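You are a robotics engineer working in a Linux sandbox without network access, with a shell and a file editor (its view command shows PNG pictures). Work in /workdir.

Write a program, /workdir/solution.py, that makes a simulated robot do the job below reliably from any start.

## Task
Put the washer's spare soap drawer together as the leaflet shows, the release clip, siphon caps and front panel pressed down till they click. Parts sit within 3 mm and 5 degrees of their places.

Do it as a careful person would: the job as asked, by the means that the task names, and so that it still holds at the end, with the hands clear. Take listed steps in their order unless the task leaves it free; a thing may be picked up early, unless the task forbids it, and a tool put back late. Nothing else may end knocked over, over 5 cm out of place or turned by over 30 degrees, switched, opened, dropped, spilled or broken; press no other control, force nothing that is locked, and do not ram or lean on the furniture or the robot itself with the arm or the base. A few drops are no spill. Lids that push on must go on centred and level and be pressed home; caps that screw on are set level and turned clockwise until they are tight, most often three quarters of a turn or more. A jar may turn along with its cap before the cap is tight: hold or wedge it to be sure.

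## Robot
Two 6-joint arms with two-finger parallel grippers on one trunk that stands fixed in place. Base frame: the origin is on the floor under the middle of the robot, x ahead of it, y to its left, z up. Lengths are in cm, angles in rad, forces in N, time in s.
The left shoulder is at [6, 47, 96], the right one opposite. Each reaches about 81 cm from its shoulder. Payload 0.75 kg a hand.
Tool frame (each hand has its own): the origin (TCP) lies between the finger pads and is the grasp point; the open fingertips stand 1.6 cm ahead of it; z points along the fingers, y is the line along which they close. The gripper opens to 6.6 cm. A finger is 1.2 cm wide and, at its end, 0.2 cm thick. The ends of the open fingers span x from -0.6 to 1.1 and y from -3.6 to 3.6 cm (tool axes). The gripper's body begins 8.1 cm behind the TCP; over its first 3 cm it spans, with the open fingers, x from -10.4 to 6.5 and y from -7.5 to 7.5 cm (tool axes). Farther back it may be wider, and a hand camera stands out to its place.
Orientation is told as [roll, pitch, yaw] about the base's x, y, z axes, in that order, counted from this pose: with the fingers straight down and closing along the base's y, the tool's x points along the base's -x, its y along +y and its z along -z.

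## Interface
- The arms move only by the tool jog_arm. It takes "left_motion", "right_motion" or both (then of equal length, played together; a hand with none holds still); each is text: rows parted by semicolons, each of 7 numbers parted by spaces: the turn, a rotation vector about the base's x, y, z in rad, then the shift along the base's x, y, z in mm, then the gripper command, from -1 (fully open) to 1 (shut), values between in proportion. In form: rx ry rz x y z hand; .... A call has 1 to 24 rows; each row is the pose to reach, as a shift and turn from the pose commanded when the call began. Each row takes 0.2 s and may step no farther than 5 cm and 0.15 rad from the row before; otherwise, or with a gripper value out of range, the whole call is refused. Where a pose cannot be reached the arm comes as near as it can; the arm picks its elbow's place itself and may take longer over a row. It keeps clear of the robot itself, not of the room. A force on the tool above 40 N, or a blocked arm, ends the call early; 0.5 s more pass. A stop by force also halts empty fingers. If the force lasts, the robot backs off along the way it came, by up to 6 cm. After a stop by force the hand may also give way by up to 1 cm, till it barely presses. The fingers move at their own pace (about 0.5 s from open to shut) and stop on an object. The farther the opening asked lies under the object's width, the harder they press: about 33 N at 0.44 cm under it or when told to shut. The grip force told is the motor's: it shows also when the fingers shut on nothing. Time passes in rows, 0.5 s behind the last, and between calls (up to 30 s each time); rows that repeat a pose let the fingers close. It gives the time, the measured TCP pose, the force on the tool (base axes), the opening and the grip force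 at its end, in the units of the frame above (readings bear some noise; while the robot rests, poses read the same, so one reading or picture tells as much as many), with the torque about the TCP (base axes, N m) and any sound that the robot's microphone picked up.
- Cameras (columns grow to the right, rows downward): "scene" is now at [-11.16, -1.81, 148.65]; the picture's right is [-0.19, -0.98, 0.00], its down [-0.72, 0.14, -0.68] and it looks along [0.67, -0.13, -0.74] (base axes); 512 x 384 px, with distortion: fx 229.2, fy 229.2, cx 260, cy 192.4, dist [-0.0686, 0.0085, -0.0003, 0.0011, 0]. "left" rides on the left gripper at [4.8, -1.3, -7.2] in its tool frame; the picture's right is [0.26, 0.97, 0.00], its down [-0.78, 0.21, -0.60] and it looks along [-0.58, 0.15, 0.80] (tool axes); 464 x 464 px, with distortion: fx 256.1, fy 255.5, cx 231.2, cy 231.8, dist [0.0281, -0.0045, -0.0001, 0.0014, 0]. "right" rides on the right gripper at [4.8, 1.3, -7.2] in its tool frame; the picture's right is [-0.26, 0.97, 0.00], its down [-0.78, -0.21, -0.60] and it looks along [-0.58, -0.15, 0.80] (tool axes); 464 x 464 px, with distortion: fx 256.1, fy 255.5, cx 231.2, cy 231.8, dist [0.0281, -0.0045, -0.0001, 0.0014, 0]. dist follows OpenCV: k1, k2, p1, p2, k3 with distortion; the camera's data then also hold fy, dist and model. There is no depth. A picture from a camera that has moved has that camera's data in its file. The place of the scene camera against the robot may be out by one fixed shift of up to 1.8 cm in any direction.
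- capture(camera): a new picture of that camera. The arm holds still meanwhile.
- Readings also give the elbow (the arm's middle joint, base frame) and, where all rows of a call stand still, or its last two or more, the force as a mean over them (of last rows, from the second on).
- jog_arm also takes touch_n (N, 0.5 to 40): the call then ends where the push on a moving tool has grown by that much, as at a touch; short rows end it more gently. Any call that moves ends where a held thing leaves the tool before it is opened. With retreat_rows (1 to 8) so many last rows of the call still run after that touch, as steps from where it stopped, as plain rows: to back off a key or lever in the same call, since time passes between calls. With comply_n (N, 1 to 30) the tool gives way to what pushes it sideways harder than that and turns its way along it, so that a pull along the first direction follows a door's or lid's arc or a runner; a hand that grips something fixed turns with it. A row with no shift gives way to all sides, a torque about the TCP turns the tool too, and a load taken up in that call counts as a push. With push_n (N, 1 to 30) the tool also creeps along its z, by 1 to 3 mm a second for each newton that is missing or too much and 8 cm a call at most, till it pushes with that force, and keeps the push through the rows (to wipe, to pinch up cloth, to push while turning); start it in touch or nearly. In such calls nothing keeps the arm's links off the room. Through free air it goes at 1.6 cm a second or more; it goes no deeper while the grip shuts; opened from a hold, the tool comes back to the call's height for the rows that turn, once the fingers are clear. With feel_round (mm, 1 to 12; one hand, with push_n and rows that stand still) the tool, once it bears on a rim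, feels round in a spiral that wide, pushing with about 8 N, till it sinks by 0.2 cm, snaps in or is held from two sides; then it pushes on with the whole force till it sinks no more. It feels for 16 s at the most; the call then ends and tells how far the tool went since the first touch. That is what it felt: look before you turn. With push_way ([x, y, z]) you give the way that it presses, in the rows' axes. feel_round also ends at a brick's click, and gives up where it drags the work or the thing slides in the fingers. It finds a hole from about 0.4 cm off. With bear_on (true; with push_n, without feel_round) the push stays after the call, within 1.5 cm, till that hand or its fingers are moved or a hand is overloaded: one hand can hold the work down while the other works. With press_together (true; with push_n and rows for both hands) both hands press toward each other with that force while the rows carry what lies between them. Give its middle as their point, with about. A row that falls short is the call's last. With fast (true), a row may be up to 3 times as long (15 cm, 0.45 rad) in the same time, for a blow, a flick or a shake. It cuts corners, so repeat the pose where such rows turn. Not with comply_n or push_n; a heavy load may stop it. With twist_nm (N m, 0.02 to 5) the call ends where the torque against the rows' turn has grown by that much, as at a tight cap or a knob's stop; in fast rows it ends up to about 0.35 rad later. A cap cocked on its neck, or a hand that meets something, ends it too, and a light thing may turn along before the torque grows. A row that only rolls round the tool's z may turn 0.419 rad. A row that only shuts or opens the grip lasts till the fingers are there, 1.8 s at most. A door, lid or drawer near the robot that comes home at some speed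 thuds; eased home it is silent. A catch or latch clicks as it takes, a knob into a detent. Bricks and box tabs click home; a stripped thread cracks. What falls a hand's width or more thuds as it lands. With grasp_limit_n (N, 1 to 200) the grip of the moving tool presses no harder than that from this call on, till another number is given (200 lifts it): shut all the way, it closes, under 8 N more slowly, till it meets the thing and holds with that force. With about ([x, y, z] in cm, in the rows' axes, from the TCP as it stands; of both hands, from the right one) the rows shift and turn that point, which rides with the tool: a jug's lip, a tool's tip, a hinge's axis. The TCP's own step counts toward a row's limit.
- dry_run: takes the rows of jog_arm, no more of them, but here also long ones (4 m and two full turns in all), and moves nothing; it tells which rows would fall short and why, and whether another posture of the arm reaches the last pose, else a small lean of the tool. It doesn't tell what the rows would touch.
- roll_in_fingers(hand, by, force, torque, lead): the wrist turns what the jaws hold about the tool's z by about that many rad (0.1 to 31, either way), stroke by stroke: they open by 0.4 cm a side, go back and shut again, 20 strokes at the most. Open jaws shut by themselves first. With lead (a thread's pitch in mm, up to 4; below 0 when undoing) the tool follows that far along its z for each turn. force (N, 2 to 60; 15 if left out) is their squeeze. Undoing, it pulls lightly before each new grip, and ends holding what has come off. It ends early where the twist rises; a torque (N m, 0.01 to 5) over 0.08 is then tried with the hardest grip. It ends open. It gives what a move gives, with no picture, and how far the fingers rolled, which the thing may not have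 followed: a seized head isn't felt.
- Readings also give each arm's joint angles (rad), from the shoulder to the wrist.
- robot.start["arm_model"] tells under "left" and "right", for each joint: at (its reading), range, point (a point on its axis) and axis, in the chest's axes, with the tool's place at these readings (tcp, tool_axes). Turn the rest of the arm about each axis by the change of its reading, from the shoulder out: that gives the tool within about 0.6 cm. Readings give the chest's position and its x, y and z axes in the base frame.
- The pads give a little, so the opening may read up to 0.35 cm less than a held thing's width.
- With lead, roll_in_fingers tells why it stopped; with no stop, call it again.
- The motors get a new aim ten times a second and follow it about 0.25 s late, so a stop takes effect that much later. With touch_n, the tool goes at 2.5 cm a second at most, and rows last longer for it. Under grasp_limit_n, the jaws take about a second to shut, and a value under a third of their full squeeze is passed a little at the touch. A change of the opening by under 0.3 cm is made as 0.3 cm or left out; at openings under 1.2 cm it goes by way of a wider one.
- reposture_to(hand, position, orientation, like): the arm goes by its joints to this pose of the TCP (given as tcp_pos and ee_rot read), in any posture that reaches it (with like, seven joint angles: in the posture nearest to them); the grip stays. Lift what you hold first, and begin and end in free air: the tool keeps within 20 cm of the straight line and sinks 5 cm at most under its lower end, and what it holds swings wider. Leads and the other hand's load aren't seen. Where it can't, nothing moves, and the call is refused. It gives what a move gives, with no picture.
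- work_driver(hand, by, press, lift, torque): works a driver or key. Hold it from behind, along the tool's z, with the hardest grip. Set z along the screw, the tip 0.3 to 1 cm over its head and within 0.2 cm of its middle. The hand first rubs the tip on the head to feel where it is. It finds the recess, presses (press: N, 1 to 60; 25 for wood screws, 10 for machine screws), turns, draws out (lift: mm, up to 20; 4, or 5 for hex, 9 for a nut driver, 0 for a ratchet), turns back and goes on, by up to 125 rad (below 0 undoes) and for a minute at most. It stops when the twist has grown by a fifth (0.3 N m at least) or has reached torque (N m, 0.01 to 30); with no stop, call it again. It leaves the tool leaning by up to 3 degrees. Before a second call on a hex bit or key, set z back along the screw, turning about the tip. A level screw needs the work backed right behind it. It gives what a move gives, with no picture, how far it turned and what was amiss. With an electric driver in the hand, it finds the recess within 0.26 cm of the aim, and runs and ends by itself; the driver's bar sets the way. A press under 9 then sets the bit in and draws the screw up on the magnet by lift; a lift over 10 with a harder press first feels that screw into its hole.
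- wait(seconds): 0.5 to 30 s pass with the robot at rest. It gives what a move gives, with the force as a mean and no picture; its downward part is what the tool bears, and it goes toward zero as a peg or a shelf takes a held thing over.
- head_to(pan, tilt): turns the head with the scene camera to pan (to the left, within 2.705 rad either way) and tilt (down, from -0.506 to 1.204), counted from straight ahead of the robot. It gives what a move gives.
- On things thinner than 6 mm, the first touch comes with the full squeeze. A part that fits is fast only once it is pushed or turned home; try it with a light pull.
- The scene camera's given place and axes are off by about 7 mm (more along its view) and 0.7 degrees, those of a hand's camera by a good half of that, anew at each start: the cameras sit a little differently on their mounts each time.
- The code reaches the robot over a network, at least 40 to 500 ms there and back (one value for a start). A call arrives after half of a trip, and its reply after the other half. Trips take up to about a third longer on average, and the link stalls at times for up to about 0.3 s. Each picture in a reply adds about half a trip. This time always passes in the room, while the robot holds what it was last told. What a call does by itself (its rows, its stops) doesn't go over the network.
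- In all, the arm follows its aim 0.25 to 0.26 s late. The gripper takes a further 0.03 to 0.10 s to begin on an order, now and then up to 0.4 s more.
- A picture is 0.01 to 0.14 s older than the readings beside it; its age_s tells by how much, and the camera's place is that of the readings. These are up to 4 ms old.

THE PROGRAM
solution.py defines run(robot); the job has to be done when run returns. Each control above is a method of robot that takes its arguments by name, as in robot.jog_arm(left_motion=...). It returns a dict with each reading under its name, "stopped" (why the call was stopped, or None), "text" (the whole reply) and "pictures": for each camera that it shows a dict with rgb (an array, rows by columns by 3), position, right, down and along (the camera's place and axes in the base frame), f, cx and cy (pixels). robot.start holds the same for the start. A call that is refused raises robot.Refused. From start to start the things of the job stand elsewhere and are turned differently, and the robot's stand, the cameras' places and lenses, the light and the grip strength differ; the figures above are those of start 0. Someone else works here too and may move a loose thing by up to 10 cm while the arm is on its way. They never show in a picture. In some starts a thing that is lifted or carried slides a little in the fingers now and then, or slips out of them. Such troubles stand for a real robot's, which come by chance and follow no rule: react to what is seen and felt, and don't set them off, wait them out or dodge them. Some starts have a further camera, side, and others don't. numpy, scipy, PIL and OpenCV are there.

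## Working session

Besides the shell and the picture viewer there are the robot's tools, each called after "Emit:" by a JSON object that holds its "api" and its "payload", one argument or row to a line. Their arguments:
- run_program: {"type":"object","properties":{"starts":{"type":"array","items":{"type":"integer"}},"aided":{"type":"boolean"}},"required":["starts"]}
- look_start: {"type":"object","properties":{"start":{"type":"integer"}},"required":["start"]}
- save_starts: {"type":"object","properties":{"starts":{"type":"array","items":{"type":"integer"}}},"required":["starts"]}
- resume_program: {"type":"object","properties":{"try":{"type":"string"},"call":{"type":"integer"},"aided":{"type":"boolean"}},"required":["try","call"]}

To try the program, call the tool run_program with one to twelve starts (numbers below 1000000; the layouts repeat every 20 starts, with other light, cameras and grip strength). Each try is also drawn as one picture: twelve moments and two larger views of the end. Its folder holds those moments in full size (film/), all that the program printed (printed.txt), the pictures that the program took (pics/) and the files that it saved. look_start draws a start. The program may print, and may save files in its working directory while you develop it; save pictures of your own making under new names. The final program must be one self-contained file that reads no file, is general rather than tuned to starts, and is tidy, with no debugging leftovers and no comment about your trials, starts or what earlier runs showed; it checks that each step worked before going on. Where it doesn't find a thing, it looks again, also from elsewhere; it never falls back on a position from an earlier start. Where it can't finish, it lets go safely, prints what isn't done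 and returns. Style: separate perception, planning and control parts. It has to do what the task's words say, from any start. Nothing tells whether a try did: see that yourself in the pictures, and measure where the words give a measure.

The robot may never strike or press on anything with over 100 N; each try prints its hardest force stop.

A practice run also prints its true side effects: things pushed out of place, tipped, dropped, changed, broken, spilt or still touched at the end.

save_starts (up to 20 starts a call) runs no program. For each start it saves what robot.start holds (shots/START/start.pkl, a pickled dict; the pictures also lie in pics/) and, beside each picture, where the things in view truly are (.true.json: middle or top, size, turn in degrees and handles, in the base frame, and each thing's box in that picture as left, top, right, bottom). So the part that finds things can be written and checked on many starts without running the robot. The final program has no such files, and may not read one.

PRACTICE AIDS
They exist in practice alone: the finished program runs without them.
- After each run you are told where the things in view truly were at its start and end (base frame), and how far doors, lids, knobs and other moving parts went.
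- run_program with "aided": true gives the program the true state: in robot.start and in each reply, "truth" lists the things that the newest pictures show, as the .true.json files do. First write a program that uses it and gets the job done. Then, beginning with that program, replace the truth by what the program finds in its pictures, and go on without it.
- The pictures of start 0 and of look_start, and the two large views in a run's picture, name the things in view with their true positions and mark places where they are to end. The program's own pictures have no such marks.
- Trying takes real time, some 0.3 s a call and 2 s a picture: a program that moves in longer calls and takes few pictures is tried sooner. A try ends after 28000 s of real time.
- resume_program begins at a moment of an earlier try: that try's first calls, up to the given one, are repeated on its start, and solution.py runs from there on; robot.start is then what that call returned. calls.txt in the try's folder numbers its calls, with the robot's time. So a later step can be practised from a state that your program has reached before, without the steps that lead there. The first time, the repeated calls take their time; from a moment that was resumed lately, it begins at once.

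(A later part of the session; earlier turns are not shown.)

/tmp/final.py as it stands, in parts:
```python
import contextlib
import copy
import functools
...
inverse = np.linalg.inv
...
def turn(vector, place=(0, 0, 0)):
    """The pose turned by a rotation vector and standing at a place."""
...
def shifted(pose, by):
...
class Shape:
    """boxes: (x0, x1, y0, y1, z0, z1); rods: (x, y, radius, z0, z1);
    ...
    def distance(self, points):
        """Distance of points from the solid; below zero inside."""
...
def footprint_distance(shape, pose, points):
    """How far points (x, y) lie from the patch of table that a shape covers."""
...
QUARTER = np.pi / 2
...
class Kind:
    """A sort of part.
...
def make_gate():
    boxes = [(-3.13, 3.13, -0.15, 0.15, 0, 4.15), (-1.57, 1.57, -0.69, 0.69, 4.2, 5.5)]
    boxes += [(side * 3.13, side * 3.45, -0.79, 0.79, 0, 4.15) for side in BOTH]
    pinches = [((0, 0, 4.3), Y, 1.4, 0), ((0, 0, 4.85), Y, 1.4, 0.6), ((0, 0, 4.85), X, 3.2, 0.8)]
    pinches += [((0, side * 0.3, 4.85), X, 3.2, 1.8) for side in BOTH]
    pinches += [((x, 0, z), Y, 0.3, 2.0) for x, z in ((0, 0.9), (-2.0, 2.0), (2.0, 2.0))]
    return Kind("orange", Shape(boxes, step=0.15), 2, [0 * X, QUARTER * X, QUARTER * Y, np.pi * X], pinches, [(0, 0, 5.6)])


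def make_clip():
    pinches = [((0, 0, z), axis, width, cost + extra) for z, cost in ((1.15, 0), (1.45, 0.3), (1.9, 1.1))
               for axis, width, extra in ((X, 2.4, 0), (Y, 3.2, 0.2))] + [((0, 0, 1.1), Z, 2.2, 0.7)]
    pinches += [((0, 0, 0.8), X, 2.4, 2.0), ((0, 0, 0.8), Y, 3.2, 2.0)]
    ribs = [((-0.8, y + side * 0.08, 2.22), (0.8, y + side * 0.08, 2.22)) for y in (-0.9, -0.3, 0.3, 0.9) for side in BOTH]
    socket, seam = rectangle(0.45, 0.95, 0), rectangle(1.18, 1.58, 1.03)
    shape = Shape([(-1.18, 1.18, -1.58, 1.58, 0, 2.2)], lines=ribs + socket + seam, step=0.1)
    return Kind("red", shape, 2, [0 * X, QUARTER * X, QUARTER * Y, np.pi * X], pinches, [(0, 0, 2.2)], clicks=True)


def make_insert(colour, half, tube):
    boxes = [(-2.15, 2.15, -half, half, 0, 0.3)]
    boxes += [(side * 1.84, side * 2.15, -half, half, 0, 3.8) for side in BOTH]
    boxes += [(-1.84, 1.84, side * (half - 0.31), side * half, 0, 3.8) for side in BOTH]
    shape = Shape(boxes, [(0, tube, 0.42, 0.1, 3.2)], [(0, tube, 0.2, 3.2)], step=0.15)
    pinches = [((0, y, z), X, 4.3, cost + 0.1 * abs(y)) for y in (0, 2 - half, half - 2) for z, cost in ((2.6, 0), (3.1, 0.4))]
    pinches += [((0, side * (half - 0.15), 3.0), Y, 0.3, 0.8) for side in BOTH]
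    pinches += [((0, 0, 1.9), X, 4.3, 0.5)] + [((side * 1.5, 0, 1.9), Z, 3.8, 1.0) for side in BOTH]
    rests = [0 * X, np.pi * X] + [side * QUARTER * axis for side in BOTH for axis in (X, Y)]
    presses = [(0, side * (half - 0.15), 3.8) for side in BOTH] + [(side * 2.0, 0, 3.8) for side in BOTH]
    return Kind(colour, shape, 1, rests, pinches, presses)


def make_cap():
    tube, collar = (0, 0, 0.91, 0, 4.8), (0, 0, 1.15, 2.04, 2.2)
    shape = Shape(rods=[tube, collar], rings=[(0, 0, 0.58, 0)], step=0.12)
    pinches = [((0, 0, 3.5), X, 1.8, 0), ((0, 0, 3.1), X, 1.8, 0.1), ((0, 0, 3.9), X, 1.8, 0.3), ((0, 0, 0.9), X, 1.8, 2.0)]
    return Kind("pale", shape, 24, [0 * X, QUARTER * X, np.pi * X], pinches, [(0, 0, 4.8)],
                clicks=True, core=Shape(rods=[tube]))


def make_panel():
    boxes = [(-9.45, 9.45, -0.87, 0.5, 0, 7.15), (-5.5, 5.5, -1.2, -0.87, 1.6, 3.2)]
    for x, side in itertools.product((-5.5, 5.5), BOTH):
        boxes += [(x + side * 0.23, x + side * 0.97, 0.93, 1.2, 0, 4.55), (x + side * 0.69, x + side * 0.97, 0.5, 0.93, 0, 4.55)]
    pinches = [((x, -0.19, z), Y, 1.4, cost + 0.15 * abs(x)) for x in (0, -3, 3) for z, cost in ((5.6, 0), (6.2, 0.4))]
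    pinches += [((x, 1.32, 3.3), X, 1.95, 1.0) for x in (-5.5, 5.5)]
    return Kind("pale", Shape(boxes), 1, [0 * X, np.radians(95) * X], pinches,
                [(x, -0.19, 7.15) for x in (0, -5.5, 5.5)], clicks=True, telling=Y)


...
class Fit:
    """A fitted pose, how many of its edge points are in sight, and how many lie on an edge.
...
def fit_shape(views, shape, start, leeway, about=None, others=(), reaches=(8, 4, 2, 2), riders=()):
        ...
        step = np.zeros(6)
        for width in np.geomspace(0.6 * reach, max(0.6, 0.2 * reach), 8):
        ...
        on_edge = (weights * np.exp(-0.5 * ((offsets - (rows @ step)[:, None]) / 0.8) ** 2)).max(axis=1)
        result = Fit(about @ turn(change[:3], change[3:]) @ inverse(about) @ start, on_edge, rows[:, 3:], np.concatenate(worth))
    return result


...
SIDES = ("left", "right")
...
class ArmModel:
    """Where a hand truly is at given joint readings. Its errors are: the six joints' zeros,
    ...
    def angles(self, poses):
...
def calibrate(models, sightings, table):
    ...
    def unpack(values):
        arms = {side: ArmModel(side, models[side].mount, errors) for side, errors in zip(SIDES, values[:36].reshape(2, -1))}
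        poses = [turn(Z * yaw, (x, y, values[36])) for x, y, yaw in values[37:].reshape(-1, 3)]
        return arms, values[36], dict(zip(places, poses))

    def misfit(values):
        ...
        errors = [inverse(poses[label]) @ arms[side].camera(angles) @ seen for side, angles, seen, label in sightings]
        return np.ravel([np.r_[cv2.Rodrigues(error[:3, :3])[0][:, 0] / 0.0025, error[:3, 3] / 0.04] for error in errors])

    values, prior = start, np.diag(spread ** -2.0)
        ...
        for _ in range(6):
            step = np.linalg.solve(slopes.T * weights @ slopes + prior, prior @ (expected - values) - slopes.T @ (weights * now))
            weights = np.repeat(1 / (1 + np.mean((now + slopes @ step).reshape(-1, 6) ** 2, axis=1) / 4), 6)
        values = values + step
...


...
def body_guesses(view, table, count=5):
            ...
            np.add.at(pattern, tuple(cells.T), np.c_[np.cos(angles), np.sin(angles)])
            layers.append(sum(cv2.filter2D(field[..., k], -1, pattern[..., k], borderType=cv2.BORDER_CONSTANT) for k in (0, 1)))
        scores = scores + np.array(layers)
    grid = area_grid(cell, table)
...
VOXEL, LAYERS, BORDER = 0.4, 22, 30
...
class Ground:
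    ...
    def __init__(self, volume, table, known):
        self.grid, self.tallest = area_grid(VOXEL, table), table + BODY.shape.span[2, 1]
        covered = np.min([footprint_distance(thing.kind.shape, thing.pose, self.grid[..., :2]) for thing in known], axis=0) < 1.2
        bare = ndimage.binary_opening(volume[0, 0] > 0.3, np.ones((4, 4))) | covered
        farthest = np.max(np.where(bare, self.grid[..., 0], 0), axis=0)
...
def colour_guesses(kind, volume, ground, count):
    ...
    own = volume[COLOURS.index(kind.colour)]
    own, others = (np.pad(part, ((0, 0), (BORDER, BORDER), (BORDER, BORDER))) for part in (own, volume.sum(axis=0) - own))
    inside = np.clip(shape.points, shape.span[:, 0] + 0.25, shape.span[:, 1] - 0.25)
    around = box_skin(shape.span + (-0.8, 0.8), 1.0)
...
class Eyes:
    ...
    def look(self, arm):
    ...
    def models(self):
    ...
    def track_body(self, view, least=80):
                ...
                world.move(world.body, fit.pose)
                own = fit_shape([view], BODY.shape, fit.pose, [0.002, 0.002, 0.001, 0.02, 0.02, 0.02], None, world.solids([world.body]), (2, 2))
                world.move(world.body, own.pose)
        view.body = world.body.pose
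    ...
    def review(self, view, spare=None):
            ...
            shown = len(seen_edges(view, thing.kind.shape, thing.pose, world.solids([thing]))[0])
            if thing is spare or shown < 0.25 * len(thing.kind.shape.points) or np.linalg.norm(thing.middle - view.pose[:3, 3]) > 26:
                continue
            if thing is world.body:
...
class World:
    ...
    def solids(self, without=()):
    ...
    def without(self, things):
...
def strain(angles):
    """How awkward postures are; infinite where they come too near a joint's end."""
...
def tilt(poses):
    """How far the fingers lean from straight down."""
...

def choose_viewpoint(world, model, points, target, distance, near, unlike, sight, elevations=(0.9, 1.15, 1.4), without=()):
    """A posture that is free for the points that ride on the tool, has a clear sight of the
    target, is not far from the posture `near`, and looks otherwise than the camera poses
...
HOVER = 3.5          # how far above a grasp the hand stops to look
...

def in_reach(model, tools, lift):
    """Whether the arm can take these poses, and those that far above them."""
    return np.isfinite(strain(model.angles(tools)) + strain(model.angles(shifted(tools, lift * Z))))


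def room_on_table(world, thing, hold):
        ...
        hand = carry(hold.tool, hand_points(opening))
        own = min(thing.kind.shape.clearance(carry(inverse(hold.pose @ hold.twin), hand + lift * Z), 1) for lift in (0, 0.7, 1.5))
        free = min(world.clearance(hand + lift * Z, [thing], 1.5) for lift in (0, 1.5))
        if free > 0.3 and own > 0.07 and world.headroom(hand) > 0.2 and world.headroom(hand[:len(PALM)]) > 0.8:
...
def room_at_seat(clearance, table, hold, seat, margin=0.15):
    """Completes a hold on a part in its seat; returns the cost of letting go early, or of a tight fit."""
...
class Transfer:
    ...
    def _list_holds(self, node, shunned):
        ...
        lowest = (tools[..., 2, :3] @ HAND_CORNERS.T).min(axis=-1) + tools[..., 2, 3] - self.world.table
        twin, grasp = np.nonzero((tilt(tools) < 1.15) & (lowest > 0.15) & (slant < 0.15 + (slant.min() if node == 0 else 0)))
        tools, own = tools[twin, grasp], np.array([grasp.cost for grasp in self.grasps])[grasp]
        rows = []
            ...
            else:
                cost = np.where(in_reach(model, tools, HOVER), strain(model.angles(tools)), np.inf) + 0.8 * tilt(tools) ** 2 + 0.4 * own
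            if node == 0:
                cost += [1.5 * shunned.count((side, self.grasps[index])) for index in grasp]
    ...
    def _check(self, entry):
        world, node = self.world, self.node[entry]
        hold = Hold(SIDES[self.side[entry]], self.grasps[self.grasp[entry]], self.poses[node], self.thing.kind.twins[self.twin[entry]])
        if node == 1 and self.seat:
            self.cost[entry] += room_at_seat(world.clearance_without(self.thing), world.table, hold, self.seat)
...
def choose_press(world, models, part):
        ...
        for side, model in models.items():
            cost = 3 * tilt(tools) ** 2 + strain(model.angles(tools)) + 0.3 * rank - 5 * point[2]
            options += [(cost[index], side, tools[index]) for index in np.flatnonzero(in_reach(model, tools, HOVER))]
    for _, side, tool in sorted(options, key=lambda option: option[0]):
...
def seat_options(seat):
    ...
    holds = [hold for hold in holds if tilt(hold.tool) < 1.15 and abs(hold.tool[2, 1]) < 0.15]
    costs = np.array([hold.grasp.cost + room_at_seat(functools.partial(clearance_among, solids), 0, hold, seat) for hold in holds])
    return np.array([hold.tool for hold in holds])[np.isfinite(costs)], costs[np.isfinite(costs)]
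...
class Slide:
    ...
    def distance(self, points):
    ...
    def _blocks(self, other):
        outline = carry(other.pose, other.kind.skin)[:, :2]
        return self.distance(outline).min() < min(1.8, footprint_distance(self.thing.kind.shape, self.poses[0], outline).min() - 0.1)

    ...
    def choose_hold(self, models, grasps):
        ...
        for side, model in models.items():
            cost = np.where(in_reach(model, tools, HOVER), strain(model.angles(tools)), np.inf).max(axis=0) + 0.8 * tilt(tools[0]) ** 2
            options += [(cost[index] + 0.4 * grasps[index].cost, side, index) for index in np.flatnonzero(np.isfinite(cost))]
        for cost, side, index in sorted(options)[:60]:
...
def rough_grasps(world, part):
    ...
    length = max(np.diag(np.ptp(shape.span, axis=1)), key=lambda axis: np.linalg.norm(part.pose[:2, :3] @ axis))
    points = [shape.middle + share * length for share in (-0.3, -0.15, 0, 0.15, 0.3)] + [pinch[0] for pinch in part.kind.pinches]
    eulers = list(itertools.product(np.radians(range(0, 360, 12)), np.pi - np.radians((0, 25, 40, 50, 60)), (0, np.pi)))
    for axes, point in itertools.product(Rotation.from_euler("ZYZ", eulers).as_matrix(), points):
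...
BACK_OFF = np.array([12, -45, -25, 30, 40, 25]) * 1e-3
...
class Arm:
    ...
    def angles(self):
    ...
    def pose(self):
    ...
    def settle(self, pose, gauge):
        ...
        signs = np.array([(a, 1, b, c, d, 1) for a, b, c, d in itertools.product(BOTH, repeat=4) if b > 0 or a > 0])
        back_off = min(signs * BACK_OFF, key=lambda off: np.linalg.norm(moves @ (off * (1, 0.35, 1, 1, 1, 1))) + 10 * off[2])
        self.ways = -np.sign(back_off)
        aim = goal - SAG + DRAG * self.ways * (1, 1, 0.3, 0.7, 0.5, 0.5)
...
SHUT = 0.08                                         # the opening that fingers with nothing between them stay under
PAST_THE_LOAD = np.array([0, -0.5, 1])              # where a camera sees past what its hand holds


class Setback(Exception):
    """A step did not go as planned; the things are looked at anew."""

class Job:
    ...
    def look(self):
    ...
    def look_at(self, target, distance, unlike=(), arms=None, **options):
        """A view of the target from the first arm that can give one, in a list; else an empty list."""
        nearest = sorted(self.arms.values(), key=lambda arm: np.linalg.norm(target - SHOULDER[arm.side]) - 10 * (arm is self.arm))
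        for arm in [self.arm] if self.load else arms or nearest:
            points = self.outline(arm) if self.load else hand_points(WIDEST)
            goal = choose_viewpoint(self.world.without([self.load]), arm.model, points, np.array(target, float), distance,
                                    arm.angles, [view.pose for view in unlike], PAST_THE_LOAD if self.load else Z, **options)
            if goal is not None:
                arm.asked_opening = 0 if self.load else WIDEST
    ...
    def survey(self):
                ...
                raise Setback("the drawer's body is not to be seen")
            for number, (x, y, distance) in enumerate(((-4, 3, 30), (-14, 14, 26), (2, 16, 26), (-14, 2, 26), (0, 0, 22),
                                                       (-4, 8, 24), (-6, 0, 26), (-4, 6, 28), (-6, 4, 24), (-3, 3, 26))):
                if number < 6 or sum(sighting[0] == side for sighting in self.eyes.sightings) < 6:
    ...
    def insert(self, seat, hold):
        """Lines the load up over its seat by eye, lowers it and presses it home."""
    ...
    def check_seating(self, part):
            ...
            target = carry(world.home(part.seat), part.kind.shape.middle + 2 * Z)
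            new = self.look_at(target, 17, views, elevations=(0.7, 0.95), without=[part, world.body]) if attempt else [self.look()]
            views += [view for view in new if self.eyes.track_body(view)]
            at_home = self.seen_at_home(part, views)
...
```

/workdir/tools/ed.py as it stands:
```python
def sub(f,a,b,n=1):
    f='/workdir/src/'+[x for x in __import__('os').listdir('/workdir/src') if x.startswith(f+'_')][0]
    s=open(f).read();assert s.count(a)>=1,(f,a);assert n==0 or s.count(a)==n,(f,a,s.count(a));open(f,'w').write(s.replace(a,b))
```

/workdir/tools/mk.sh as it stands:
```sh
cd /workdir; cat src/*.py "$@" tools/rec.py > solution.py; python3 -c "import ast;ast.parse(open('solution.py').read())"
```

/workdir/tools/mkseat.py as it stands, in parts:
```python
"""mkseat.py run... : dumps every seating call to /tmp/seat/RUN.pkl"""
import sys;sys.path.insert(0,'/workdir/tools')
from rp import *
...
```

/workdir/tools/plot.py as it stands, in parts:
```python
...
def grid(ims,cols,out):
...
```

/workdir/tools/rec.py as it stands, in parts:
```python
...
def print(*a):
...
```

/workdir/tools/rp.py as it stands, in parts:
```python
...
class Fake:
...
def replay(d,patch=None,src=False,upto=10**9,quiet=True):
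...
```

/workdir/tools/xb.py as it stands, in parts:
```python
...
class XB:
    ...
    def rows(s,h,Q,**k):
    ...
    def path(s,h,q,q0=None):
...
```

```bash
cd /workdir && python3 - <<'E'
import sys;sys.path.insert(0,'/workdir/tools')
from ed import sub
sub('c','''    return Kind("orange", Shape(boxes, step=0.15), 2, [0 * X, QUARTER * X, QUARTER * Y, np.pi * X], pinches, [(0, 0, 5.6)])''',
'''    rests = [0 * X, QUARTER * X, QUARTER * Y, np.pi * X]
    return Kind("orange", Shape(boxes, step=0.15), 2, rests, pinches, [(0, 0, 5.6)])''')
sub('c','''2.22), (0.8, y + side * 0.08, 2.22)) for y in''','''2.22), (0.8, y + side * 0.08, 2.22))
            for y in''')
sub('c','''cost + 0.1 * abs(y)) for y in (0, 2 - half''','''cost + 0.1 * abs(y))
               for y in (0, 2 - half''')
sub('c','''    pinches = [((0, 0, 3.5), X, 1.8, 0), ((0, 0, 3.1), X, 1.8, 0.1), ((0, 0, 3.9), X, 1.8, 0.3), ((0, 0, 0.9), X, 1.8, 2.0)]''',
'''    pinches = [((0, 0, z), X, 1.8, cost) for z, cost in ((3.5, 0), (3.1, 0.1), (3.9, 0.3), (0.9, 2.0))]''')
sub('c','''0.93, 1.2, 0, 4.55), (x + side * 0.69''','''0.93, 1.2, 0, 4.55),
                  (x + side * 0.69''')
sub('d','''        result = Fit(about @ turn(change[:3], change[3:]) @ inverse(about) @ start, on_edge, rows[:, 3:], np.concatenate(worth))''',
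'''        pose = about @ turn(change[:3], change[3:]) @ inverse(about) @ start
        result = Fit(pose, on_edge, rows[:, 3:], np.concatenate(worth))''')
sub('f','''        arms = {side: ArmModel(side, models[side].mount, errors) for side, errors in zip(SIDES, values[:36].reshape(2, -1))}''',
'''        arms = {side: ArmModel(side, models[side].mount, errors)
                for side, errors in zip(SIDES, values[:36].reshape(2, -1))}''')
sub('f','''        return np.ravel([np.r_[cv2.Rodrigues(error[:3, :3])[0][:, 0] / 0.0025, error[:3, 3] / 0.04] for error in errors])''',
'''        return np.ravel([np.r_[cv2.Rodrigues(error[:3, :3])[0][:, 0] / 0.0025, error[:3, 3] / 0.04]
                         for error in errors])''')
sub('f','''slopes + prior, prior @ (expected''','''slopes + prior,
                                   prior @ (expected''')
sub('g','''borderType=cv2.BORDER_CONSTANT) for k in (0, 1)))''','''borderType=cv2.BORDER_CONSTANT)
                              for k in (0, 1)))''')
sub('g','''        covered = np.min([footprint_distance(thing.kind.shape, thing.pose, self.grid[..., :2]) for thing in known], axis=0) < 1.2
''','''        distances = [footprint_distance(thing.kind.shape, thing.pose, self.grid[..., :2]) for thing in known]
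        covered = np.min(distances, axis=0) < 1.2
''')
sub('g','''(BORDER, BORDER))) for part in (own''','''(BORDER, BORDER)))
                   for part in (own''')
sub('h','''0.02, 0.02, 0.02], None, world.solids([world.body]), (2, 2))''','''0.02, 0.02, 0.02], None,
                                world.solids([world.body]), (2, 2))''')
sub('h','''            if thing is spare or shown < 0.25 * len(thing.kind.shape.points) or np.linalg.norm(thing.middle - view.pose[:3, 3]) > 26:
''','''            far = np.linalg.norm(thing.middle - view.pose[:3, 3]) > 26
            if thing is spare or far or shown < 0.25 * len(thing.kind.shape.points):
''')
sub('i','''near, unlike, sight, elevations=(0.9, 1.15, 1.4), without=()):''','''near, unlike, sight,
                     elevations=(0.9, 1.15, 1.4), without=()):''')
sub('i','''hand + lift * Z), 1) for lift in (0, 0.7, 1.5))''','''hand + lift * Z), 1)
                  for lift in (0, 0.7, 1.5))''')
sub('i','''        twin, grasp = np.nonzero((tilt(tools) < 1.15) & (lowest > 0.15) & (slant < 0.15 + (slant.min() if node == 0 else 0)))
''','''        level = slant < 0.15 + (slant.min() if node == 0 else 0)
        twin, grasp = np.nonzero((tilt(tools) < 1.15) & (lowest > 0.15) & level)
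''')
sub('i','''                cost = np.where(in_reach(model, tools, HOVER), strain(model.angles(tools)), np.inf) + 0.8 * tilt(tools) ** 2 + 0.4 * own
''','''                cost = table_strain(model, tools) + 0.8 * tilt(tools) ** 2 + 0.4 * own
''')
sub('i','''def in_reach(model, tools, lift):
    """Whether the arm can take these poses, and those that far above them."""
    return np.isfinite(strain(model.angles(tools)) + strain(model.angles(shifted(tools, lift * Z))))
''','''def table_strain(model, tools):
    """The arm's strain at these poses of the tool; infinite where it cannot also hover above them."""
    return np.where(np.isfinite(strain(model.angles(shifted(tools, HOVER * Z)))), strain(model.angles(tools)), np.inf)
''')
sub('i','''            cost = 3 * tilt(tools) ** 2 + strain(model.angles(tools)) + 0.3 * rank - 5 * point[2]
            options += [(cost[index], side, tools[index]) for index in np.flatnonzero(in_reach(model, tools, HOVER))]''',
'''            cost = 3 * tilt(tools) ** 2 + table_strain(model, tools) + 0.3 * rank - 5 * point[2]
            options += [(cost[index], side, tools[index]) for index in np.flatnonzero(np.isfinite(cost))]''')
sub('i','''            cost = np.where(in_reach(model, tools, HOVER), strain(model.angles(tools)), np.inf).max(axis=0) + 0.8 * tilt(tools[0]) ** 2
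            options += [(cost[index] + 0.4 * grasps[index].cost, side, index) for index in np.flatnonzero(np.isfinite(cost))]''',
'''            cost = table_strain(model, tools).max(axis=0) + 0.8 * tilt(tools[0]) ** 2
            cost += [0.4 * grasp.cost for grasp in grasps]
            options += [(cost[index], side, index) for index in np.flatnonzero(np.isfinite(cost))]''')
sub('i','''self.grasps[self.grasp[entry]], self.poses[node], self.thing''','''self.grasps[self.grasp[entry]], self.poses[node],
                    self.thing''')
sub('i','''    costs = np.array([hold.grasp.cost + room_at_seat(functools.partial(clearance_among, solids), 0, hold, seat) for hold in holds])''',
'''    clearance = functools.partial(clearance_among, solids)
    costs = np.array([hold.grasp.cost + room_at_seat(clearance, 0, hold, seat) for hold in holds])''')
sub('i','''        return self.distance(outline).min() < min(1.8, footprint_distance(self.thing.kind.shape, self.poses[0], outline).min() - 0.1)''',
'''        at_first = footprint_distance(self.thing.kind.shape, self.poses[0], outline).min()
        return self.distance(outline).min() < min(1.8, at_first - 0.1)''')
sub('i','''(-0.3, -0.15, 0, 0.15, 0.3)] + [pinch[0] for pinch in part.kind.pinches]''','''(-0.3, -0.15, 0, 0.15, 0.3)]
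    points += [pinch[0] for pinch in part.kind.pinches]''')
sub('j','''min(signs * BACK_OFF, key=lambda''','''min(signs * BACK_OFF,
                       key=lambda''')
sub('k','''sorted(self.arms.values(), key=lambda arm: np.linalg.norm(target''','''sorted(self.arms.values(),
                         key=lambda arm: np.linalg.norm(target''')
sub('k','''            goal = choose_viewpoint(self.world.without([self.load]), arm.model, points, np.array(target, float), distance,
                                    arm.angles, [view.pose for view in unlike], PAST_THE_LOAD if self.load else Z, **options)''',
'''            goal = choose_viewpoint(self.world.without([self.load]), arm.model, points, np.array(target, float),
                                    distance, arm.angles, [view.pose for view in unlike],
                                    PAST_THE_LOAD if self.load else Z, **options)''')
sub('k','''enumerate(((-4, 3, 30), (-14, 14, 26), (2, 16, 26), (-14, 2, 26), (0, 0, 22),
                                                       (-4, 8, 24), (-6, 0, 26), (-4, 6, 28), (-6, 4, 24), (-3, 3, 26))):''','enumerate(ROUND_THE_BODY):')
sub('k','''PAST_THE_LOAD = np.array([0, -0.5, 1])              # where a camera sees past what its hand holds
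''','''PAST_THE_LOAD = np.array([0, -0.5, 1])              # where a camera sees past what its hand holds
# The survey's targets, ahead of the body and out to the hand's own side, and the camera's distance from each.
ROUND_THE_BODY = ((-4, 3, 30), (-14, 14, 26), (2, 16, 26), (-14, 2, 26), (0, 0, 22),
                  (-4, 8, 24), (-6, 0, 26), (-4, 6, 28), (-6, 4, 24), (-3, 3, 26))
''')
sub('k','''            new = self.look_at(target, 17, views, elevations=(0.7, 0.95), without=[part, world.body]) if attempt else [self.look()]
''','''            if attempt:
                new = self.look_at(target, 17, views, elevations=(0.7, 0.95), without=[part, world.body])
            else:
                new = [self.look()]
''')
sub('a','import contextlib\n','''"""Assembles the washer's soap drawer in the leaflet's order: gate, release clip, inserts, siphon caps, front panel.

Perception  fits models of the parts to the edges in the hand cameras' pictures, and learns
            the arms' errors from the drawer's body seen from several sides.
Planning    chooses viewpoints, grasps, regrasps by way of the table, and slides of the body.
Control     moves the soft arms, lowers with an eye on the lag, and presses till it clicks.
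The job     takes the steps in turn, checks each by sight and sound, and recovers from setbacks.
"""

import contextlib
''')
E
grep -n in_reach src/*.py tools/*.py; python3 tools/final.py /tmp/final.py; cat > /tmp/u5.py <<'E'
import sys;sys.path.insert(0,'/workdir/tools')
from rp import *
import rp
bad=[]
g0=Fake.__getattr__
def g(s,name):
    c=g0(s,name)
    def call(**k):
        o=c(**k)
        if k!=s.log[s.i][1]:bad.append(s.i)
        return o
    return call
Fake.__getattr__=g
ns=replay(sys.argv[1],src=True);print(sys.argv[1],'calls',ns['fake'].i,'of',len(ns['fake'].log),'differing',bad[:5],len(bad))
E
(OMP_NUM_THREADS=1 python3 /tmp/u5.py 024_start138 &  OMP_NUM_THREADS=1 python3 /tmp/u5.py 024_start121; wait); sh tools/mk.sh
```

```text
2305 lines; over 120: 0 over 130: 0
024_start138 calls 392 of 393 differing [] 0
024_start121 calls 534 of 535 differing [] 0
```

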